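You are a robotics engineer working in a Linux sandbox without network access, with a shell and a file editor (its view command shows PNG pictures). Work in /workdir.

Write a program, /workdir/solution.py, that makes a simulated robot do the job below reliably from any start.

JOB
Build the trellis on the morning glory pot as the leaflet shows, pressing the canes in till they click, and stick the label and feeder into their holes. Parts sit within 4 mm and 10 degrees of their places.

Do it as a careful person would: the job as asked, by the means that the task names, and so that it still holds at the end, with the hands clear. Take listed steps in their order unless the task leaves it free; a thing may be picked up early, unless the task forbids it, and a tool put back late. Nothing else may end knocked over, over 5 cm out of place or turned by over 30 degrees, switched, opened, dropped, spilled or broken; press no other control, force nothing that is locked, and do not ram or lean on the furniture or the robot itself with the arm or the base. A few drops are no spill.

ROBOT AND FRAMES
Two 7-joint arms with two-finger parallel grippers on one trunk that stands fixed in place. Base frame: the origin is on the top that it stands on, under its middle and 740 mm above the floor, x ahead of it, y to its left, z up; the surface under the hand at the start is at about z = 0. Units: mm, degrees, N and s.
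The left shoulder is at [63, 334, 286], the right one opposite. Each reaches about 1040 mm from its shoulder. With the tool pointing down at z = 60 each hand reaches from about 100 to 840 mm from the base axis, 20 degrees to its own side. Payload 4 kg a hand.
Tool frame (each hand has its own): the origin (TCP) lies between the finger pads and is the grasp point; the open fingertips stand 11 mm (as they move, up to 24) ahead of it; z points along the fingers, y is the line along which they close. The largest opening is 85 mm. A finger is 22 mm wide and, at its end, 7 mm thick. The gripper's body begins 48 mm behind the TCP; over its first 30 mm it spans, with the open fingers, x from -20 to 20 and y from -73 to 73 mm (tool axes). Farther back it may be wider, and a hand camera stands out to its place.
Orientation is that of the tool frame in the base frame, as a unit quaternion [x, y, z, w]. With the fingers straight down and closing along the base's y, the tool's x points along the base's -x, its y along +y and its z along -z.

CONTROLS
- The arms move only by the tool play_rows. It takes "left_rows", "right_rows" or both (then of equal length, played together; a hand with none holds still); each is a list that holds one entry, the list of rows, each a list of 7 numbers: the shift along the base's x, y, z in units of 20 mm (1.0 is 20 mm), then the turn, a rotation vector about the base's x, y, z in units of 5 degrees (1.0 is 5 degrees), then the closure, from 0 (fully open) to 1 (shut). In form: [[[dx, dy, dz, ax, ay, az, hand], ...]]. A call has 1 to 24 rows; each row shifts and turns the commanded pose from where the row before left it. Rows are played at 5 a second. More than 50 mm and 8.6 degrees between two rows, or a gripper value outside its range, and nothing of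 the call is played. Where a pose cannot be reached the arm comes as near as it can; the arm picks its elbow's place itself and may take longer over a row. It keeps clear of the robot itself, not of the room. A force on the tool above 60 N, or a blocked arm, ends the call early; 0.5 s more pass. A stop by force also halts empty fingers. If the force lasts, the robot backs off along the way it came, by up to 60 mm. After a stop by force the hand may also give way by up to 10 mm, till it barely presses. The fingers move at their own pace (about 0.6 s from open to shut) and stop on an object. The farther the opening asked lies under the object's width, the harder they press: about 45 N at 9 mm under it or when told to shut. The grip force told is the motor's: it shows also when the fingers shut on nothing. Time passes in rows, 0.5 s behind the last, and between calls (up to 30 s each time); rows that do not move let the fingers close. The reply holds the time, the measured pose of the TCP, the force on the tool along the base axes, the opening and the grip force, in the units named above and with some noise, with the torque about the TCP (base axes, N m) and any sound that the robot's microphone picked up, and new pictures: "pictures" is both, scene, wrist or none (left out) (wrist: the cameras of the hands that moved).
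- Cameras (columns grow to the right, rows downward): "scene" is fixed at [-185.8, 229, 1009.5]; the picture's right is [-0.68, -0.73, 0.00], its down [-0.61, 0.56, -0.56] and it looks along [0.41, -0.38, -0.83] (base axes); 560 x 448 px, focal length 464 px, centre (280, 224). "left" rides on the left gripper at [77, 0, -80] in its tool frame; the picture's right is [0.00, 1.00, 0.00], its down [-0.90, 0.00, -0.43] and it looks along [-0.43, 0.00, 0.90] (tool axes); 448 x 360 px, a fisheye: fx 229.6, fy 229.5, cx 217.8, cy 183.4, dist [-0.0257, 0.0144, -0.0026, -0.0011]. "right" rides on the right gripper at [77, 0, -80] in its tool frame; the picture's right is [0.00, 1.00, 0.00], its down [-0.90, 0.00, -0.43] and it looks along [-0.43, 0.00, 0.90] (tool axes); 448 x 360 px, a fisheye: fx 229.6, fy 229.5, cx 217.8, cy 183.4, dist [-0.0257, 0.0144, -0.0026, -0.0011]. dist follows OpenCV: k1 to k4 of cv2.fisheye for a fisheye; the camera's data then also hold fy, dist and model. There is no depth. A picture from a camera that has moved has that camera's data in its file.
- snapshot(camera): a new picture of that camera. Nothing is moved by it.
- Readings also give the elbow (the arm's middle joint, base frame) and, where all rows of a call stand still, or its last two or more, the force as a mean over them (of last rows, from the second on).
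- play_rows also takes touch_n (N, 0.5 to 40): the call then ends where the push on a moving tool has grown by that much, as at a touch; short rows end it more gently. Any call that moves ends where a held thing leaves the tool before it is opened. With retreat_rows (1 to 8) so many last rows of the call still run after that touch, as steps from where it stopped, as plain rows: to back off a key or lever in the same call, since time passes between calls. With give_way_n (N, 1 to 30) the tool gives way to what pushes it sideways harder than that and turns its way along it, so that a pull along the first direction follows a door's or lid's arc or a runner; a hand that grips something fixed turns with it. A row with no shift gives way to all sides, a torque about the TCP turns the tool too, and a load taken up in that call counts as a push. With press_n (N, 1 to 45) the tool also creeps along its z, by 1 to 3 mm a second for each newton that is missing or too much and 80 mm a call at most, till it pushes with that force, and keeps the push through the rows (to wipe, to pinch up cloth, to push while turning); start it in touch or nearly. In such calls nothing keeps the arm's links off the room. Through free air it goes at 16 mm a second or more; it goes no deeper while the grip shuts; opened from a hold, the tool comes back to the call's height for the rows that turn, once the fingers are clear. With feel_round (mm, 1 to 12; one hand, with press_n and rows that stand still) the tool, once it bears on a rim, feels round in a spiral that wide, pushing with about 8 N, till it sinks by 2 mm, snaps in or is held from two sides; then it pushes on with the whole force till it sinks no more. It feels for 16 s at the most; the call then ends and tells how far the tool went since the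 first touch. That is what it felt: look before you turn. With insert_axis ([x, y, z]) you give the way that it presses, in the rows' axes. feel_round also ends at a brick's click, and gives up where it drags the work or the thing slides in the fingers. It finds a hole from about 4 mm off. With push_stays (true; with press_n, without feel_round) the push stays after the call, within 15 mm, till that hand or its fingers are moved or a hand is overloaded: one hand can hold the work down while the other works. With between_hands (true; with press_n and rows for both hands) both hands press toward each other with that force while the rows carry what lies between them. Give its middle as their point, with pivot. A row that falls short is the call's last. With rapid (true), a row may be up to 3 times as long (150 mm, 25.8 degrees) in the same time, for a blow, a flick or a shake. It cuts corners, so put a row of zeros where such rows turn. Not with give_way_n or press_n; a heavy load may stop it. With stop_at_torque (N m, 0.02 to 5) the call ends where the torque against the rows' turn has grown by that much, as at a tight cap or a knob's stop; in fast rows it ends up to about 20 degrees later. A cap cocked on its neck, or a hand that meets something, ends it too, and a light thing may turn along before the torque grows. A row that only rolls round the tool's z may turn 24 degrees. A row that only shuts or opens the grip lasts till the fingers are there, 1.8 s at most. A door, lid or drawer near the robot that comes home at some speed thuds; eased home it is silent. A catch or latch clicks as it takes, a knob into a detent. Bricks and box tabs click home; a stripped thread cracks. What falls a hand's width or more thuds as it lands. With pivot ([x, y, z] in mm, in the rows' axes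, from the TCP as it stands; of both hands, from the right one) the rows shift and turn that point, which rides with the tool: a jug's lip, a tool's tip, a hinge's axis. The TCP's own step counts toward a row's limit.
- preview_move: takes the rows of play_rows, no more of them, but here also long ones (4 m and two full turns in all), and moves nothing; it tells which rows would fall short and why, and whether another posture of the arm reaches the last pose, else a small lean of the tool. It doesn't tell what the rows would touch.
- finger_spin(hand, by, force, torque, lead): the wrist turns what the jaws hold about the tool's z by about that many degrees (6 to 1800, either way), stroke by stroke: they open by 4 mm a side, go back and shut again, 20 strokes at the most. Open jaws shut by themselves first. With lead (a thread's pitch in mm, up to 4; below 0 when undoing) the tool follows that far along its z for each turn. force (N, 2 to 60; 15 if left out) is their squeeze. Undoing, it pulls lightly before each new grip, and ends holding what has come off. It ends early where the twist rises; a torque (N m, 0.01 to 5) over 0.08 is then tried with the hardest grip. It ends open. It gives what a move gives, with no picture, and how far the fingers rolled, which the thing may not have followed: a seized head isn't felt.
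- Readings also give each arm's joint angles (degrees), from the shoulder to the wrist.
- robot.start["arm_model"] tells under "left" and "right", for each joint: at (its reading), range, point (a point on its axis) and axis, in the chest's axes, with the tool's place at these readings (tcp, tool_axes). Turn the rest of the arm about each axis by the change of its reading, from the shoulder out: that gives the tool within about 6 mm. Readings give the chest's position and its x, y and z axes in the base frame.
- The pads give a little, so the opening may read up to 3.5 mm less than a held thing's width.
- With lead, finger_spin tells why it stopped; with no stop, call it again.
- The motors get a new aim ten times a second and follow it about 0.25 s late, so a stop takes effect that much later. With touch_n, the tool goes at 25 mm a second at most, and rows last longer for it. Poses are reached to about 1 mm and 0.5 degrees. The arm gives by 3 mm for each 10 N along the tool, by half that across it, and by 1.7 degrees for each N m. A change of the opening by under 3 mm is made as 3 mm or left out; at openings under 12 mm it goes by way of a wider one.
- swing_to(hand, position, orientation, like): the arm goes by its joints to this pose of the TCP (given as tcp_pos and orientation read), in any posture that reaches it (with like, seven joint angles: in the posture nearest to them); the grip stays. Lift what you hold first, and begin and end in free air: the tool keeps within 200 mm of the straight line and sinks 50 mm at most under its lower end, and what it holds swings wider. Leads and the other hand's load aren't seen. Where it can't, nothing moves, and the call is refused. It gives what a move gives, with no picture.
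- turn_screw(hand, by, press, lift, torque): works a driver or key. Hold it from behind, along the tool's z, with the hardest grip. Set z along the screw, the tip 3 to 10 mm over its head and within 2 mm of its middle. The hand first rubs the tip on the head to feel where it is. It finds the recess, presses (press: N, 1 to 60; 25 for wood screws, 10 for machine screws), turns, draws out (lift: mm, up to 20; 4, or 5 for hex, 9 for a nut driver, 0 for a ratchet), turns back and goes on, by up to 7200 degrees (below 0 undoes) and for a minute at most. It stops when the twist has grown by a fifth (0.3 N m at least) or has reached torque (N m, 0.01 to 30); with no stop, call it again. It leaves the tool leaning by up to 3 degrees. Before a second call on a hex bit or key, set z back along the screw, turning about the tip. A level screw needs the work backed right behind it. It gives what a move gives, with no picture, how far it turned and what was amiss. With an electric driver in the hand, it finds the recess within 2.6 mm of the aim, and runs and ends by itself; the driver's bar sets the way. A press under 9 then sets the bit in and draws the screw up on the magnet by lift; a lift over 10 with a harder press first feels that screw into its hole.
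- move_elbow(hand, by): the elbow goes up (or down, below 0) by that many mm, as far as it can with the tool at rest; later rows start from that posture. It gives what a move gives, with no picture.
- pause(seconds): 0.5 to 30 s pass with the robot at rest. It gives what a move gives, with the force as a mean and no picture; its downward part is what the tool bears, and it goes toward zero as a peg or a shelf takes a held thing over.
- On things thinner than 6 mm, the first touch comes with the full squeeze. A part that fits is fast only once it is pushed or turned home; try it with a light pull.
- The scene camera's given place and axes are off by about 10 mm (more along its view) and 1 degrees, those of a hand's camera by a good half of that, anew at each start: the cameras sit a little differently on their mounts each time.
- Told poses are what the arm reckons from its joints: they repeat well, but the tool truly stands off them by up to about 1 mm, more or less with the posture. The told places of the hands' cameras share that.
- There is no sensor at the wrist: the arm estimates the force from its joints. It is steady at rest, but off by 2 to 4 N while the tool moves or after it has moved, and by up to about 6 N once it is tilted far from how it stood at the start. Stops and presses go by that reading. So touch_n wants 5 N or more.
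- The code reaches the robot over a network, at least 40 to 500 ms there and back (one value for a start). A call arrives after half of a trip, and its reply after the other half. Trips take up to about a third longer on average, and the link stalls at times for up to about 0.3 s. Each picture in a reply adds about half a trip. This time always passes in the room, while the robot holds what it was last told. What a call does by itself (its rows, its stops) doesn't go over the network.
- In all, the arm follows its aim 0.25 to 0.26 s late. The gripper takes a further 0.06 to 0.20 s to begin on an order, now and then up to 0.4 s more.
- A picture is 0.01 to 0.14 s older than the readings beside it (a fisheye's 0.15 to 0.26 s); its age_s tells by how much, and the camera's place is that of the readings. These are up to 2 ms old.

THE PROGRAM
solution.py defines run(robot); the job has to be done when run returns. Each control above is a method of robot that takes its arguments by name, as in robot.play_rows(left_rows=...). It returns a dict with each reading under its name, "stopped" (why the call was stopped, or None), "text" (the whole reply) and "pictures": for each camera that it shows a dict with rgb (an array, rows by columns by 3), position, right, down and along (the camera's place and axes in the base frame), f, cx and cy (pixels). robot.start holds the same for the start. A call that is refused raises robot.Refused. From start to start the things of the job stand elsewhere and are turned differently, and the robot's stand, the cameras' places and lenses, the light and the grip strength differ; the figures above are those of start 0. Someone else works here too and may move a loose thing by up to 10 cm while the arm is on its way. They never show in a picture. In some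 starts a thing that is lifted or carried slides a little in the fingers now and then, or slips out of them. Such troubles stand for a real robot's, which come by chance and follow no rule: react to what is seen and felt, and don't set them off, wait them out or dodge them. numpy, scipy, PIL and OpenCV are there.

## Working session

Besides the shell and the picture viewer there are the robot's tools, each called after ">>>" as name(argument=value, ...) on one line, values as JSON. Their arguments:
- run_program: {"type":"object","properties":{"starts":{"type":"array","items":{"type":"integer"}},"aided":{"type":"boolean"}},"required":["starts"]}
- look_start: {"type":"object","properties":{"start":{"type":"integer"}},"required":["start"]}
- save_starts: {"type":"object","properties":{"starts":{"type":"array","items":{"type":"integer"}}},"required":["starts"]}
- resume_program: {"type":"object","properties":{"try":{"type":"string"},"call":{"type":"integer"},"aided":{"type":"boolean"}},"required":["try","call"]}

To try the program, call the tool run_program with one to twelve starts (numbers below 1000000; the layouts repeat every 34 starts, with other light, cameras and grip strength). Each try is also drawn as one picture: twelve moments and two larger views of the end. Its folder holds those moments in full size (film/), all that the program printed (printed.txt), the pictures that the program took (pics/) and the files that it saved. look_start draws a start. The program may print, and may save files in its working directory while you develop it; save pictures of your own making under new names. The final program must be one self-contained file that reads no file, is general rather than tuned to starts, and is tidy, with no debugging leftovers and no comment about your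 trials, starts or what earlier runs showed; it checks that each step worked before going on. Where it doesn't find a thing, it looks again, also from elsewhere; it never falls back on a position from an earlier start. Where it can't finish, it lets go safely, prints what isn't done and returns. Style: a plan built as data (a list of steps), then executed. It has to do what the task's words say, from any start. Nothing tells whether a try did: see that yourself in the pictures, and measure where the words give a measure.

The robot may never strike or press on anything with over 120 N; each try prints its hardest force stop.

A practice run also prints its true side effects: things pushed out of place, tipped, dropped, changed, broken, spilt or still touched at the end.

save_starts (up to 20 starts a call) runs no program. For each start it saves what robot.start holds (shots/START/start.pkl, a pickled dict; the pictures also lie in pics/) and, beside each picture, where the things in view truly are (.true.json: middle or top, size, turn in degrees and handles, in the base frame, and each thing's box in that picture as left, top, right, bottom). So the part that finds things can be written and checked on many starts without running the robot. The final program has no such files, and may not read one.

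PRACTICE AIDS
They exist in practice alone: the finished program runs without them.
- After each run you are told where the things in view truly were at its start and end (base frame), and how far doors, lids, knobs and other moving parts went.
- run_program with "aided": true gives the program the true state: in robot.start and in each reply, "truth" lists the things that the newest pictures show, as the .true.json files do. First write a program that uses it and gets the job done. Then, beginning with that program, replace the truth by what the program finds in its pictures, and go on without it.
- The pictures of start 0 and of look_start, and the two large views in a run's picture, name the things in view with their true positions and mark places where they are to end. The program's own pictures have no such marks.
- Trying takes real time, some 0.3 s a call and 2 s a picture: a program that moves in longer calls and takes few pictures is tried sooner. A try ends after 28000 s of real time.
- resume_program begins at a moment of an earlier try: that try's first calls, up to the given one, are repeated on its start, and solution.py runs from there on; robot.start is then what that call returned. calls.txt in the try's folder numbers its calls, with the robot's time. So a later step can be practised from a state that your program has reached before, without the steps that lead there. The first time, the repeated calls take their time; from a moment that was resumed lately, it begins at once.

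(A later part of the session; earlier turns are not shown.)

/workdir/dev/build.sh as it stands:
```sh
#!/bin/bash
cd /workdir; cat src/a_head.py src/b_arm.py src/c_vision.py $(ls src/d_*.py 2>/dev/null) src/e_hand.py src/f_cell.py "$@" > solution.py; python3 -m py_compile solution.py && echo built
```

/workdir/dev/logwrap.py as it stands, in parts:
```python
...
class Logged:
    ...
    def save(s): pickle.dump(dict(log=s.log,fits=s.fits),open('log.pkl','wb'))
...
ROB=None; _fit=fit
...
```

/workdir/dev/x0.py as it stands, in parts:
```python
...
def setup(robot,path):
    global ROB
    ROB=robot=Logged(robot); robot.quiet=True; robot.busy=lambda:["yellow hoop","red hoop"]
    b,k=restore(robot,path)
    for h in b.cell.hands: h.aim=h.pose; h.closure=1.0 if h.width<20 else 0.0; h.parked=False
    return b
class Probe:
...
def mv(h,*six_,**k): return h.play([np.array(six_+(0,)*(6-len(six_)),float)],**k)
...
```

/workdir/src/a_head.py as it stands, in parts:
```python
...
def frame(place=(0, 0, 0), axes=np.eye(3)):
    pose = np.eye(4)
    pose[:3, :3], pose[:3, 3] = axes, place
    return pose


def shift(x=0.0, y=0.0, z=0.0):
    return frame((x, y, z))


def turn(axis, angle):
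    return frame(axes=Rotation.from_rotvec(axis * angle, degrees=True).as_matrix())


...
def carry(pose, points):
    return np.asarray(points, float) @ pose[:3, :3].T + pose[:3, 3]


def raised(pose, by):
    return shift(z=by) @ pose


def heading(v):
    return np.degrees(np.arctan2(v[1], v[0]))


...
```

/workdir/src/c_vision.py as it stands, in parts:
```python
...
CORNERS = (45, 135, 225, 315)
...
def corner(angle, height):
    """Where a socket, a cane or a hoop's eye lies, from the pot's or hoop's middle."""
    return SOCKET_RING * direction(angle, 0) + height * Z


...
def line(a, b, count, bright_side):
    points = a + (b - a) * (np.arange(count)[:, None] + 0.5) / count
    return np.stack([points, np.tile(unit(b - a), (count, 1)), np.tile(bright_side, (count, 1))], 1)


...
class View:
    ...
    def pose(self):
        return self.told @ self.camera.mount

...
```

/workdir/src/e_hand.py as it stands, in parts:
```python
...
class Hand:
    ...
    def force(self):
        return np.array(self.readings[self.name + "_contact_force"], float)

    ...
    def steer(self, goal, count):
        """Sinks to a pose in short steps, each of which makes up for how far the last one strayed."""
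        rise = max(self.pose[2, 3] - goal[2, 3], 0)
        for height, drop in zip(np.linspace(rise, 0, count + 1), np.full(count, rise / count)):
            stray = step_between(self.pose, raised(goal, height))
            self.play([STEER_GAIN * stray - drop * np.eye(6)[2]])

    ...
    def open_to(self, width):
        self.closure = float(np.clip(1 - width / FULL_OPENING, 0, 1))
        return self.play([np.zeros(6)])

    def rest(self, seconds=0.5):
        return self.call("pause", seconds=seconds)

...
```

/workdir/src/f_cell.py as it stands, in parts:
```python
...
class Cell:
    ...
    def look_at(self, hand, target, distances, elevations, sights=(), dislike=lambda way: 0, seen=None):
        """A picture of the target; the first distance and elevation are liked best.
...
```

View /workdir/runs/026_start9/film.png

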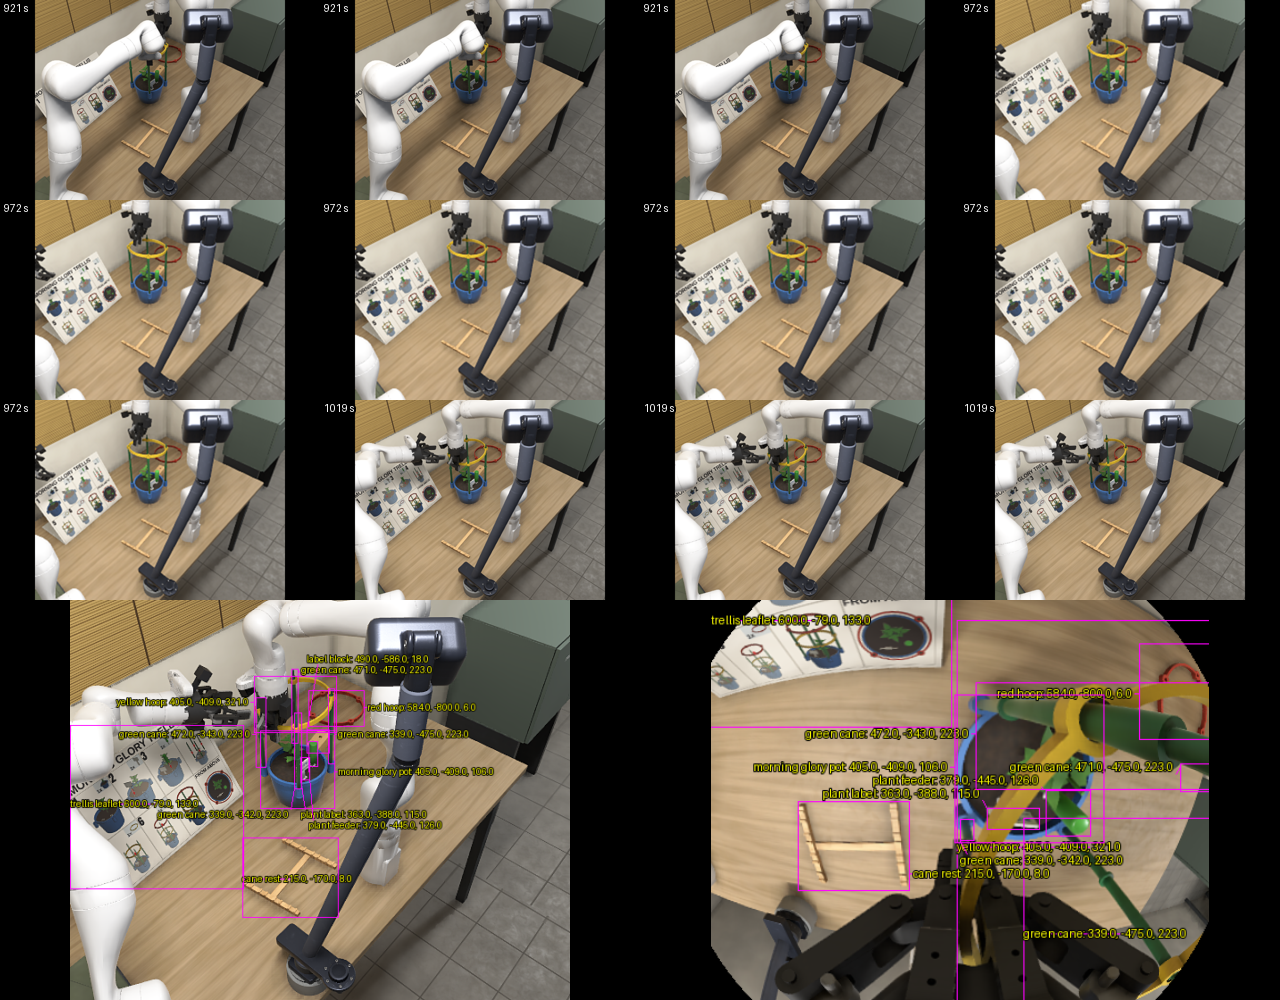

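```bash
cd /workdir && python3 -c "
from PIL import Image
import glob
fs=sorted(glob.glob('runs/026_start9/pics/*.png'))[-6:]
print(fs)
a=[Image.open(f).resize((672,540),Image.LANCZOS) for f in fs]
W=Image.new('RGB',(672*3,1080))
for i,x in enumerate(a): W.paste(x,((i//2)*672,(i%2)*540))
W.save('v/a.png')
"
```

```text
['runs/026_start9/pics/571_left.png', 'runs/026_start9/pics/573_right.png', 'runs/026_start9/pics/581_left.png', 'runs/026_start9/pics/583_right.png', 'runs/026_start9/pics/595_left.png', 'runs/026_start9/pics/597_right.png']
```

View /workdir/v/a.png

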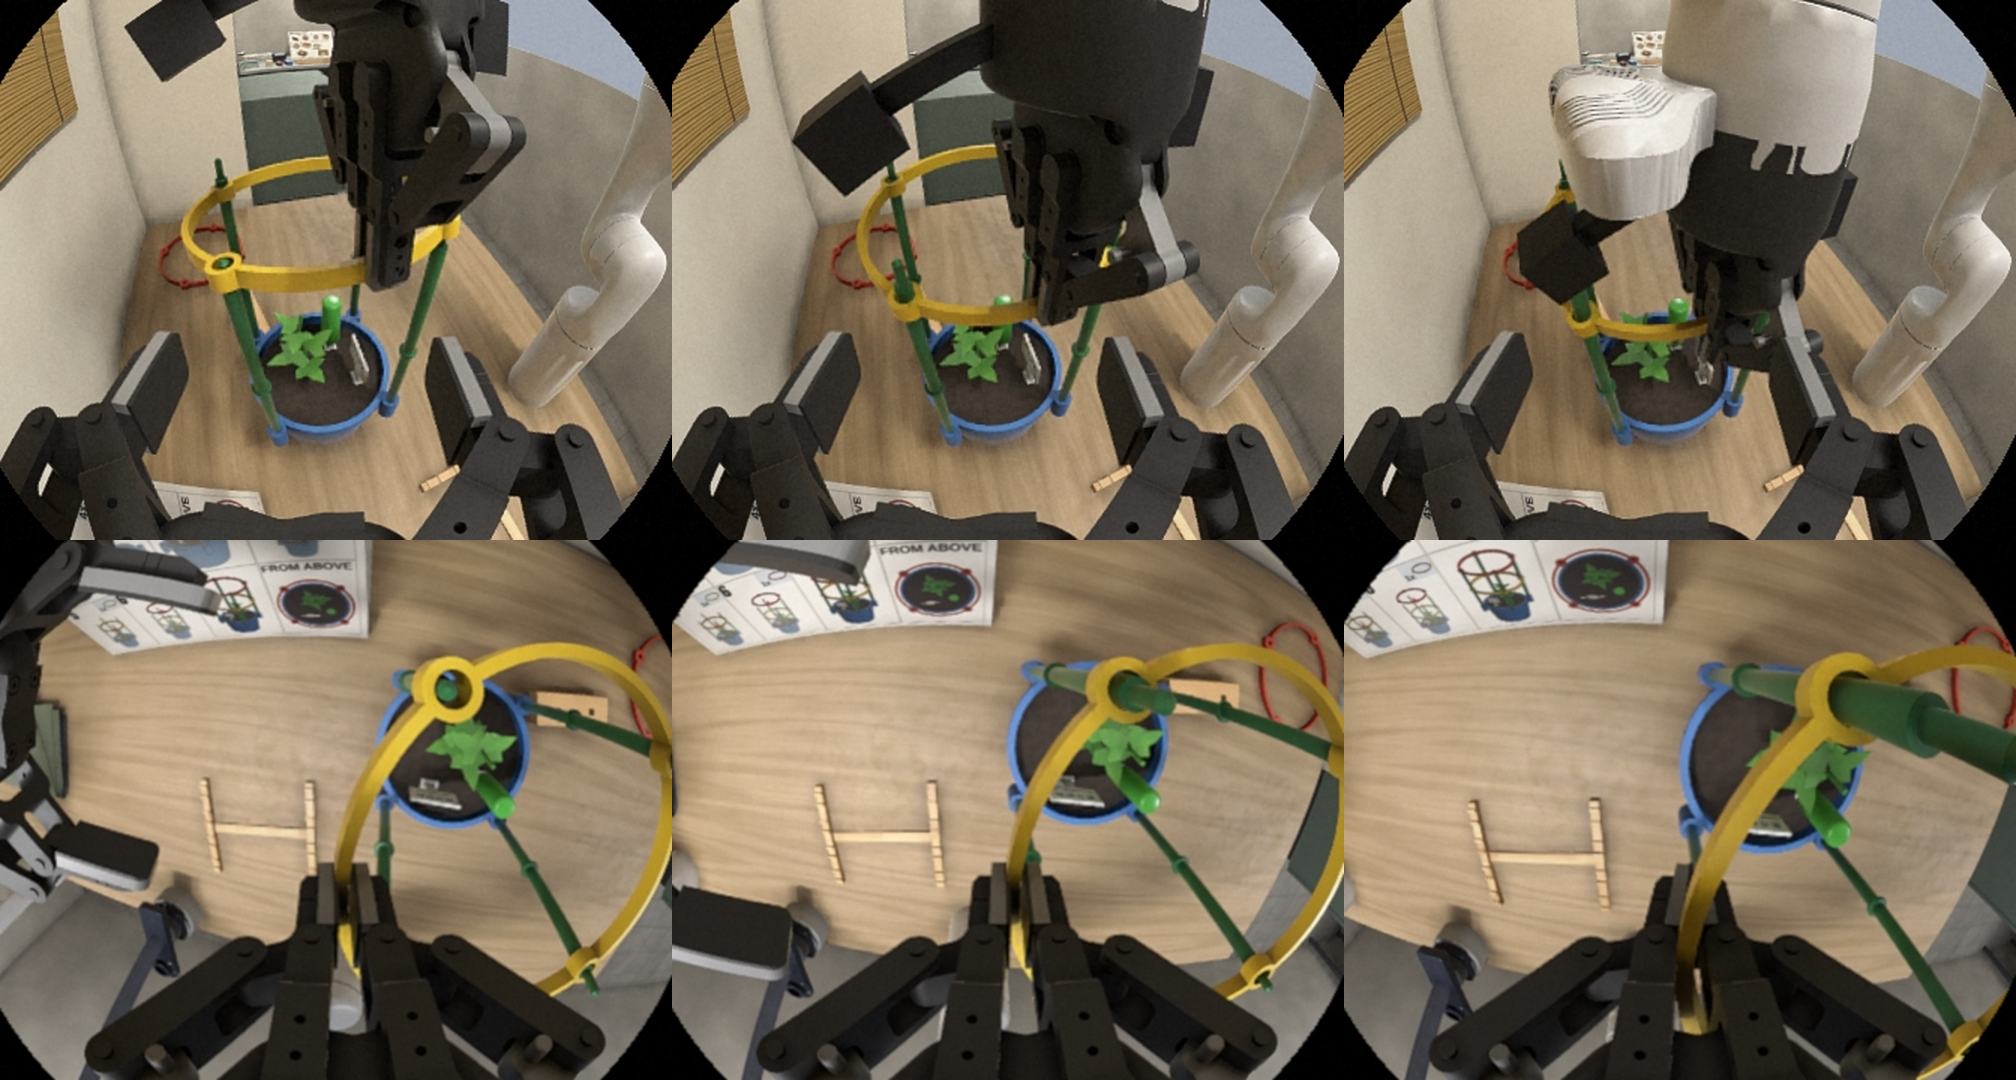

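```bash
cd /workdir && grep -h "w[0-9.]*/[4-9][0-9]" runs/012_start9/printed.txt | grep -o "w[0-9.]*/" | uniq -c | tr '\n' ' ' | cut -c1-600; cat > dev/x1.py <<'E'
def run(robot):
    b=setup(robot,'/workdir/runs/012_start9/state7.pkl'); L,R=b.cell.hands; c=b.cell
    P=Probe(b,R,'yellow',b.cell.things['pot'],shift(405.3,-409.8,348)@turn(Z,-0.7))
    P('start'); R.load='yellow'; R.grasp=P.grasp
    goal=shift(*P.pot[:2,3],342)@turn(Z,heading(P.pot[:2,0]))@P.grasp
    R.line(raised(R.aim,4)); R.steer(goal,5); P('aligned')
    R.open_to(20); R.load=None; R.line(raised(R.aim,45)); R.open_to(13.5)
    def Q(tag): P.grasp=None; return P(tag)
    c.look_at(L,carry(P.pot,320*Z),(380,420,460),(25,15,35))
    e=Q('free'); axes=R.aim[:3,:3].copy()
    for k in range(16):
        i=np.argmax(e[:,2]); a=CORNERS[i]; over=frame(carry(P.pot,corner(a,352+24)),axes)
        R.line(raised(over,22),40); R.steer(raised(over,e[i,2]+2),3); R.rest(); f0=R.force[2]; log=[]
        target=np.sort(e[:,2])[1]-6
        for j in range(12):
            mv(R,0,0,-2); z=R.pose[2,3]-376; log.append(f'{z:.1f}:{R.force[2]-f0:.0f}')
            if R.force[2]-f0>22 or z<target: break
        print('push',a,' '.join(log))
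        R.line(raised(over,22)); P.hoop=raised(P.hoop,(z-e[i,2])/3); e=Q('   ')
        y=[t for t in ROB.truth if 'yellow' in t['name']]
        if y and y[0]['centre'][2]<305: print(y); break
    ROB.save()
E
dev/build.sh src/g_job.py dev/logwrap.py dev/x0.py dev/x1.py
```

```text
     20 w3.3/       4 w22.8/       8 w22.4/      15 w10.9/      18 w10.6/      13 w10.9/      11 w10.6/      19 w7.3/ 
built
```

>>> resume_program(try="012_start9", call=454, aided=true)

```text
start 9: the program crashed; ended at 1106 s after 191 calls; force stops 0; side effects: none; picture: runs/027_start9/film.png
truly, at the start (base frame, mm): yellow hoop middle [146.0, -654.0, 6.0], turned -46.0 degrees; red hoop middle [584.0, -800.0, 6.0], turned 26.0 degrees; plant label middle [483.0, -557.0, 51.0], turned -77.0 degrees; plant feeder middle [497.0, -617.0, 62.0], turned -77.0 degrees; green cane middle [151.0, -176.0, 17.0], turned -172.0 degrees; green cane middle [193.0, -171.0, 17.0], turned 8.0 degrees; green cane middle [237.0, -165.0, 17.0], turned 8.0 degrees; green cane middle [280.0, -159.0, 17.0], turned 8.0 degrees; morning glory pot middle [405.0, -410.0, 106.0], turned -90.0 degrees; label block middle [490.0, -586.0, 18.0], turned -77.0 degrees; trellis leaflet middle [600.0, -79.0, 133.0], turned -85.0 degrees
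truly, at the end (base frame, mm): yellow hoop middle [406.0, -410.0, 314.0], turned -92.0 degrees; red hoop middle [584.0, -800.0, 6.0], turned 26.0 degrees; plant label middle [365.0, -390.0, 115.0], turned -92.0 degrees; plant feeder middle [380.0, -447.0, 126.0], turned -8.0 degrees; green cane middle [341.0, -343.0, 223.0], turned -104.0 degrees; green cane middle [471.0, -477.0, 223.0], turned 70.0 degrees; green cane middle [338.0, -475.0, 223.0], turned 72.0 degrees; green cane middle [474.0, -345.0, 223.0], turned -61.0 degrees; morning glory pot middle [406.0, -410.0, 106.0], turned -91.0 degrees; label block middle [490.0, -586.0, 18.0], turned -77.0 degrees
1:0 -31.0:0 -32.2:0 -34.2:1 -35.0:4 -35.7:4
    F [-1.   0.4 -0.9] hoop [ 404.1 -410.4  307.4] -0.29 tips [ 403.9 -410.6] -0.3 eyes [  0.1  -0.6 -34.6] [  0.6  -1.1 -27. ] [  0.9   0.5 -30.5] [  0.9  -0.1 -38.1] ct [0, 0, 0, 0] ([405.0, -410.0, 106.0], -90.0, 0)
push 135 -23.1:0 -24.8:0 -27.1:-0 -28.5:2 -30.1:2 -31.8:3 -33.1:4 -33.9:8 -34.8:11 -35.3:13 -35.5:18 -35.8:22
    F [-1.4  0.8 -1.8] hoop [ 405.3 -410.4  309.2] 0.06 tips [ 404.7 -410.1] -0.67 eyes [  1.6  -0.9 -31.3] [  1.3   1.  -36.2] [  1.3   0.4 -30.2] [  1.2  -0.9 -25.3] ct [0, 0, 0, 0] ([405.0, -410.0, 106.0], -90.0, 0)
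push 315 -26.2:0 -27.9:0 -30.1:-0 -32.0:1 -34.5:0 -36.3:0 -37.7:0
    F [-2.2  0.2 -1.5] hoop [ 404.  -409.7  301.1] -0.71 tips [ 404.1 -410.4] -0.42 eyes [  0.   -0.1 -41.8] [  0.9  -0.  -35.4] [  0.9   1.4 -36. ] [  0.    0.6 -42.4] ct [0, 0, 0, 0] ([405.0, -410.0, 106.0], -90.0, 0)
push 135 -33.8:3 -34.2:6 -36.4:6 -37.7:6 -39.2:8 -40.1:11 -41.3:12 -42.4:15 -43.6:16 -44.7:18 -46.1:18 -47.3:19
    F [-2.1  0.2 -1.7] hoop [ 405.6 -410.3  299.3] -0.07 tips [ 404.2 -412.1] -1.01 eyes [  1.2   1.3 -42.8] [  1.4   1.4 -46.5] [  1.9   1.6 -38.7] [  2.5   1.  -35. ] ct [0, 0, 0, 0] ([405.0, -410.0, 106.0], -90.0, 0)
push 315 -13.6:3 -13.8:6 -13.8:8 -13.9:9 -14.1:12 -14.2:17 -14.1:20 -14.3:22
  MOVED plant label [367.0, -392.0, 118.0] -91.0 -> [365.0, -389.0, 115.0] -92.0 0
  MOVED plant feeder [382.0, -451.0, 128.0] -7.0 -> [380.0, -447.0, 126.0] -8.0 3
  MOVED morning glory pot [408.0, -413.0, 108.0] -91.0 -> [406.0, -410.0, 106.0] -91.0 0
   #600 t1106.2 play_ r  p[468.4, -479.3, 396.2] F[-2.6, -1.2, -2.1] w13.9/0.1 ['stopped in row 3 (right hand): the held thing left the tool; the commanded pose is now the measured one']
Traceback (most recent call last):
  File "solution.py", line 1586, in run
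    R.line(raised(over,22)); P.hoop=raised(P.hoop,(z-e[i,2])/3); e=Q('   ')
    ~~~~~~^^^^^^^^^^^^^^^^^
  File "solution.py", line 828, in line
    reply = self.play([way / count] * min(24, count - done), **feel)
  File "solution.py", line 820, in play
    raise Trouble(f"the {self.name} hand was stopped: {reply['stopped']}")
<run_path>.Trouble: the right hand was stopped: stopped in row 3 (right hand): the held thing left the tool; the commanded pose is now the measured one
```

```bash
cd /workdir && sed -e 's/ ct .*//; s/F .* hoop/hoop/' $(ls -d runs/* | tail -1)/printed.txt | cut -c1-200
```

```text
start hoop [ 405.  -410.   342.3] -0.71 tips [ 404.8 -410.2] -0.25 eyes [ 0.4 -0.7  1.6] [0.8 0.8 2.2] [ 0.9 -0.3  3. ] [-0.8  0.2  2.5]
aligned hoop [ 405.2 -410.5  342.1] -0.54 tips [ 404.8 -410.1] -0.25 eyes [ 0.5 -1.2  2.1] [ 0.9 -0.1  2. ] [ 1.2 -0.9  2.1] [-0.3 -0.2  2.2]
free hoop [ 404.8 -410.6  338.6] -0.49 tips [ 404.3 -409.9] -0.35 eyes [ 0.7 -0.3 -3. ] [ 1.6 -1.6 -2.7] [ 1.9 -1.   0.3] [-0.6 -0.1 -0. ]
push 225 0.8:3 -2.3:3 -2.6:6 -3.6:7 -4.7:8 -8.5:6 -8.5:8 -9.4:10
    hoop [ 405.  -410.6  327.5] -0.54 tips [ 403.9 -410.1] -0.39 eyes [  1.    1.1 -12.4] [  2.   -1.9 -12.9] [  0.5   0.3 -12.6] [  1.7  -1.8 -12. ]
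push 315 -12.2:0 -13.9:1 -15.9:1 -18.0:1 -19.5:1
    hoop [ 404.5 -409.6  328.4] -0.24 tips [ 403.9 -410.1] -0.41 eyes [  0.8  -0.1 -10.6] [ 1.8 -0.6 -2.1] [  1.7   1.2 -12.5] [  0.9   1.5 -21. ]
push 135 -2.8:0 -4.9:1 -6.8:1 -8.8:1 -11.1:1 -11.5:4 -13.4:5 -13.7:9 -15.5:9 -17.6:9 -19.5:9
    hoop [ 405.  -409.8  323.1] -0.57 tips [ 404.  -410.2] -0.05 eyes [  1.6   0.8 -11.7] [  2.4   1.7 -20.2] [  0.2   2.  -22. ] [  0.4  -1.5 -13.6]
push 45 -12.5:0 -14.5:0 -16.5:1 -18.2:1 -20.3:1 -22.4:1 -24.3:2 -26.2:1
    hoop [ 405.1 -410.1  312. ] -0.94 tips [ 404.2 -410.3] -0.25 eyes [  2.3  -0.  -26.8] [  3.1   1.3 -31.5] [  1.7   2.7 -29.2] [ -0.    1.5 -24.5]
push 315 -23.1:0 -25.3:1 -27.1:0 -29.1:0 -31.0:0 -32.2:0 -34.2:1 -35.0:4 -35.7:4
    hoop [ 404.1 -410.4  307.4] -0.29 tips [ 403.9 -410.6] -0.3 eyes [  0.1  -0.6 -34.6] [  0.6  -1.1 -27. ] [  0.9   0.5 -30.5] [  0.9  -0.1 -38.1]
push 135 -23.1:0 -24.8:0 -27.1:-0 -28.5:2 -30.1:2 -31.8:3 -33.1:4 -33.9:8 -34.8:11 -35.3:13 -35.5:18 -35.8:22
    hoop [ 405.3 -410.4  309.2] 0.06 tips [ 404.7 -410.1] -0.67 eyes [  1.6  -0.9 -31.3] [  1.3   1.  -36.2] [  1.3   0.4 -30.2] [  1.2  -0.9 -25.3]
push 315 -26.2:0 -27.9:0 -30.1:-0 -32.0:1 -34.5:0 -36.3:0 -37.7:0
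    hoop [ 404.  -409.7  301.1] -0.71 tips [ 404.1 -410.4] -0.42 eyes [  0.   -0.1 -41.8] [  0.9  -0.  -35.4] [  0.9   1.4 -36. ] [  0.    0.6 -42.4]
push 135 -33.8:3 -34.2:6 -36.4:6 -37.7:6 -39.2:8 -40.1:11 -41.3:12 -42.4:15 -43.6:16 -44.7:18 -46.1:18 -47.3:19
    hoop [ 405.6 -410.3  299.3] -0.07 tips [ 404.2 -412.1] -1.01 eyes [  1.2   1.3 -42.8] [  1.4   1.4 -46.5] [  1.9   1.6 -38.7] [  2.5   1.  -35. ]
push 315 -13.6:3 -13.8:6 -13.8:8 -13.9:9 -14.1:12 -14.2:17 -14.1:20 -14.3:22
  MOVED plant label [367.0, -392.0, 118.0] -91.0 -> [365.0, -389.0, 115.0] -92.0 0
  MOVED plant feeder [382.0, -451.0, 128.0] -7.0 -> [380.0, -447.0, 126.0] -8.0 3
  MOVED morning glory pot [408.0, -413.0, 108.0] -91.0 -> [406.0, -410.0, 106.0] -91.0 0
   #600 t1106.2 play_ r  p[468.4, -479.3, 396.2] F[-2.6, -1.2, -2.1] w13.9/0.1 ['stopped in row 3 (right hand): the held thing left the tool; the commanded pose is now the measured one']
Traceback (most recent call last):
  File "solution.py", line 1586, in run
    R.line(raised(over,22)); P.hoop=raised(P.hoop,(z-e[i,2])/3); e=Q('   ')
    ~~~~~~^^^^^^^^^^^^^^^^^
  File "solution.py", line 828, in line
    reply = self.play([way / count] * min(24, count - done), **feel)
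  File "solution.py", line 820, in play
    raise Trouble(f"the {self.name} hand was stopped: {reply['stopped']}")
<run_path>.Trouble: the right hand was stopped: stopped in row 3 (right hand): the held thing left the tool; the commanded pose is now the measured one
```

```bash
cd /workdir && wc -l src/* dev/* && cat src/a_head.py src/e_hand.py
```

```text
    91 src/a_head.py
   257 src/b_arm.py
   308 src/c_vision.py
   111 src/d_find.py
   120 src/e_hand.py
   221 src/f_cell.py
   366 src/g_job.py
     2 dev/build.sh
    24 dev/cal005.pkl
    29 dev/e1.py
    53 dev/e2.py
    43 dev/e3.py
    29 dev/e4.py
    92 dev/fitlib.py
    13 dev/full.py
    23 dev/geo.py
    24 dev/hull.py
    37 dev/kin.py
    56 dev/lib0.py
    64 dev/logwrap.py
     6 dev/m1.py
    42 dev/m2.py
    21 dev/m3.py
    24 dev/m4.py
     8 dev/m5.py
    16 dev/m6.py
    55 dev/mock.py
    10 dev/once.py
    25 dev/ov.py
    13 dev/summ.py
    12 dev/t_arm.py
    16 dev/t_eye.py
    18 dev/t_find.py
    22 dev/t_find2.py
    20 dev/t_fit.py
    18 dev/t_tip.py
    14 dev/t_tip2.py
    11 dev/tips.py
    29 dev/x0.py
    22 dev/x1.py
  2365 total
"""Builds the morning glory trellis: label, feeder, four canes, yellow hoop, red hoop.

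Poses are 4 x 4 matrices in the base frame; lengths are in mm, angles in degrees.
"""
import copy
import itertools
from contextlib import suppress
from dataclasses import dataclass, replace

import cv2
import numpy as np
from scipy.sparse import csr_matrix
from scipy.sparse.csgraph import dijkstra
from scipy.spatial.transform import Rotation

X, Y, Z = np.eye(3)


class Trouble(Exception):
    """Something did not go as meant; the step may be tried again."""


class NoWay(Trouble):
    """A move was refused or found no free path; nothing has moved."""


# ---------------------------------------------------------------- geometry

def unit(v):
    return v / (np.linalg.norm(v, axis=-1, keepdims=True) + 1e-12)


def frame(place=(0, 0, 0), axes=np.eye(3)):
    pose = np.eye(4)
    pose[:3, :3], pose[:3, 3] = axes, place
    return pose


def shift(x=0.0, y=0.0, z=0.0):
    return frame((x, y, z))


def turn(axis, angle):
    return frame(axes=Rotation.from_rotvec(axis * angle, degrees=True).as_matrix())


def nudge(six):
    """The pose given by a shift and a rotation vector."""
    return frame(six[:3], cv2.Rodrigues(np.radians(six[3:6]))[0])


def inverse(pose):
    return frame(-pose[:3, 3] @ pose[:3, :3], pose[:3, :3].T)


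def carry(pose, points):
    return np.asarray(points, float) @ pose[:3, :3].T + pose[:3, 3]


def raised(pose, by):
    return shift(z=by) @ pose


def heading(v):
    return np.degrees(np.arctan2(v[1], v[0]))


def angle_between(a, b):
    return np.degrees(np.arccos(np.clip(unit(a) @ unit(b), -1, 1)))


def step_between(a, b):
    """Shift and rotation vector, in base axes, that lead from pose a to pose b."""
    spin = Rotation.from_matrix(b[:3, :3] @ a[:3, :3].T).as_rotvec(degrees=True)
    return np.r_[b[:3, 3] - a[:3, 3], spin]


def stepped(pose, step):
    return frame(pose[:3, 3] + step[:3], nudge(step)[:3, :3] @ pose[:3, :3])


def apart(a, b):
    """Distance and angle between two poses."""
    return np.linalg.norm(step_between(a, b).reshape(2, 3), axis=1)


def direction(azimuth, elevation):
    a, e = np.radians([azimuth, elevation])
    return np.array([np.cos(a) * np.cos(e), np.sin(a) * np.cos(e), np.sin(e)])


# ---------------------------------------------------------------- driving one hand

FULL_OPENING, TOUCH, STEER_GAIN = 85.0, 8.0, 0.7


class Hand:
    """One arm with its gripper and camera."""

    def __init__(self, robot, name, readings):
        self.robot, self.name, self.readings, self.camera = robot, name, readings, Camera()
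        chest = frame(readings["chest position"], np.array(readings["chest axes"]).T)
        self.arm = Arm(readings["arm_model"][name], chest)
        self.aim, self.closure = self.pose, float(np.clip(1 - self.width / FULL_OPENING, 0, 1))
        self.load, self.grasp = None, None      # name of the held part; tool pose in its frame
        self.planned, self.parked = [], False   # poses it is about to pass; whether it is out of the way
        self.free_height, self.clicks = 0.0, 0  # where it came down from; clicks heard so far

    @property
    def pose(self):
        axes = Rotation.from_quat(self.readings[self.name + "_orientation"]).as_matrix()
        return frame(self.readings[self.name + "_tcp_pos"], axes)

    @property
    def joints(self):
        return np.array(self.readings[self.name + "_joint angles"], float)

    @property
    def width(self):
        return self.readings[self.name + "_grip_width"]

    @property
    def force(self):
        return np.array(self.readings[self.name + "_contact_force"], float)

    def call(self, control, **arguments):
        try:
            reply = getattr(self.robot, control)(**arguments)
        except self.robot.Refused as refusal:
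            raise NoWay(f"{control} was refused: {refusal}") from refusal
        self.readings.update({key: value for key, value in reply.items() if key != "pictures"})
        self.clicks += "snap" in reply["text"].partition("heard:")[2]
        return reply

    def play(self, steps, **feel):
        """Plays steps (mm and degrees). Only calls that feel their way may be stopped."""
        rows = [[*map(float, step / [20, 20, 20, 5, 5, 5]), self.closure] for step in steps]
        reply = self.call("play_rows", **{self.name + "_rows": [rows]}, **feel)
        for step in steps:
            self.aim = stepped(self.aim, step)
        if reply["stopped"]:
            self.aim = self.pose
        if reply["stopped"] and not feel:
            raise Trouble(f"the {self.name} hand was stopped: {reply['stopped']}")
        return reply

    def line(self, goal, pace=25.0, **feel):
        """Moves straight to a pose, by about pace mm a row."""
        way = step_between(self.aim, goal)
        count = int(max(np.linalg.norm(way[:3]) / pace, np.linalg.norm(way[3:]) / 5)) + 1
        for done in range(0, count, 24):
            reply = self.play([way / count] * min(24, count - done), **feel)
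            if reply["stopped"]:
                break
        return reply

    def feel_to(self, goal):
        """Moves straight until a light touch. Returns how far the goal still is."""
        self.line(goal, 5, touch_n=TOUCH)
        return apart(self.pose, goal)[0]

    def steer(self, goal, count):
        """Sinks to a pose in short steps, each of which makes up for how far the last one strayed."""
        rise = max(self.pose[2, 3] - goal[2, 3], 0)
        for height, drop in zip(np.linspace(rise, 0, count + 1), np.full(count, rise / count)):
            stray = step_between(self.pose, raised(goal, height))
            self.play([STEER_GAIN * stray - drop * np.eye(6)[2]])

    def swing(self, postures):
        """Turns the joints through the postures, in stages short enough to stay on that path."""
        for start, goal in zip([self.joints] + postures, postures):
            count = int((np.abs(goal - start) * JOINT_WEIGHT).max() // 30) + 1
            for q in np.linspace(start, goal, count + 1)[1:]:
                self.swing_stage(q)

    def swing_stage(self, q, halvings=2):
        pose = self.arm.chain(q[None])[0][0]
        try:
            reply = self.call("swing_to", hand=self.name, position=pose[:3, 3].tolist(), like=q.tolist(),
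                              orientation=Rotation.from_matrix(pose[:3, :3]).as_quat().tolist())
        except NoWay:
            if halvings:
                for part in ((self.joints + q) / 2, q):
                    self.swing_stage(part, halvings - 1)
            else:
                self.line(pose)
            return
        self.aim = self.pose if reply["stopped"] else pose
        if reply["stopped"]:
            raise Trouble(f"the {self.name} arm was stopped: {reply['stopped']}")

    def open_to(self, width):
        self.closure = float(np.clip(1 - width / FULL_OPENING, 0, 1))
        return self.play([np.zeros(6)])

    def rest(self, seconds=0.5):
        return self.call("pause", seconds=seconds)

    def balls(self, hand_balls):
        """Balls that cover the arm as it stands and wherever it is about to go."""
        postures = [self.joints[None]]
        for pose in self.planned:
            postures.append(self.arm.follow(postures[-1], pose[None], 4)[0])
        centres, radii = self.arm.balls(np.vstack(postures), hand_balls)
        return centres.reshape(-1, 3), np.tile(radii, len(postures))

    def silhouette(self):
        centres, radii = self.arm.balls(self.joints[None], gripper_balls(self.width))
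        return centres[0], radii
```

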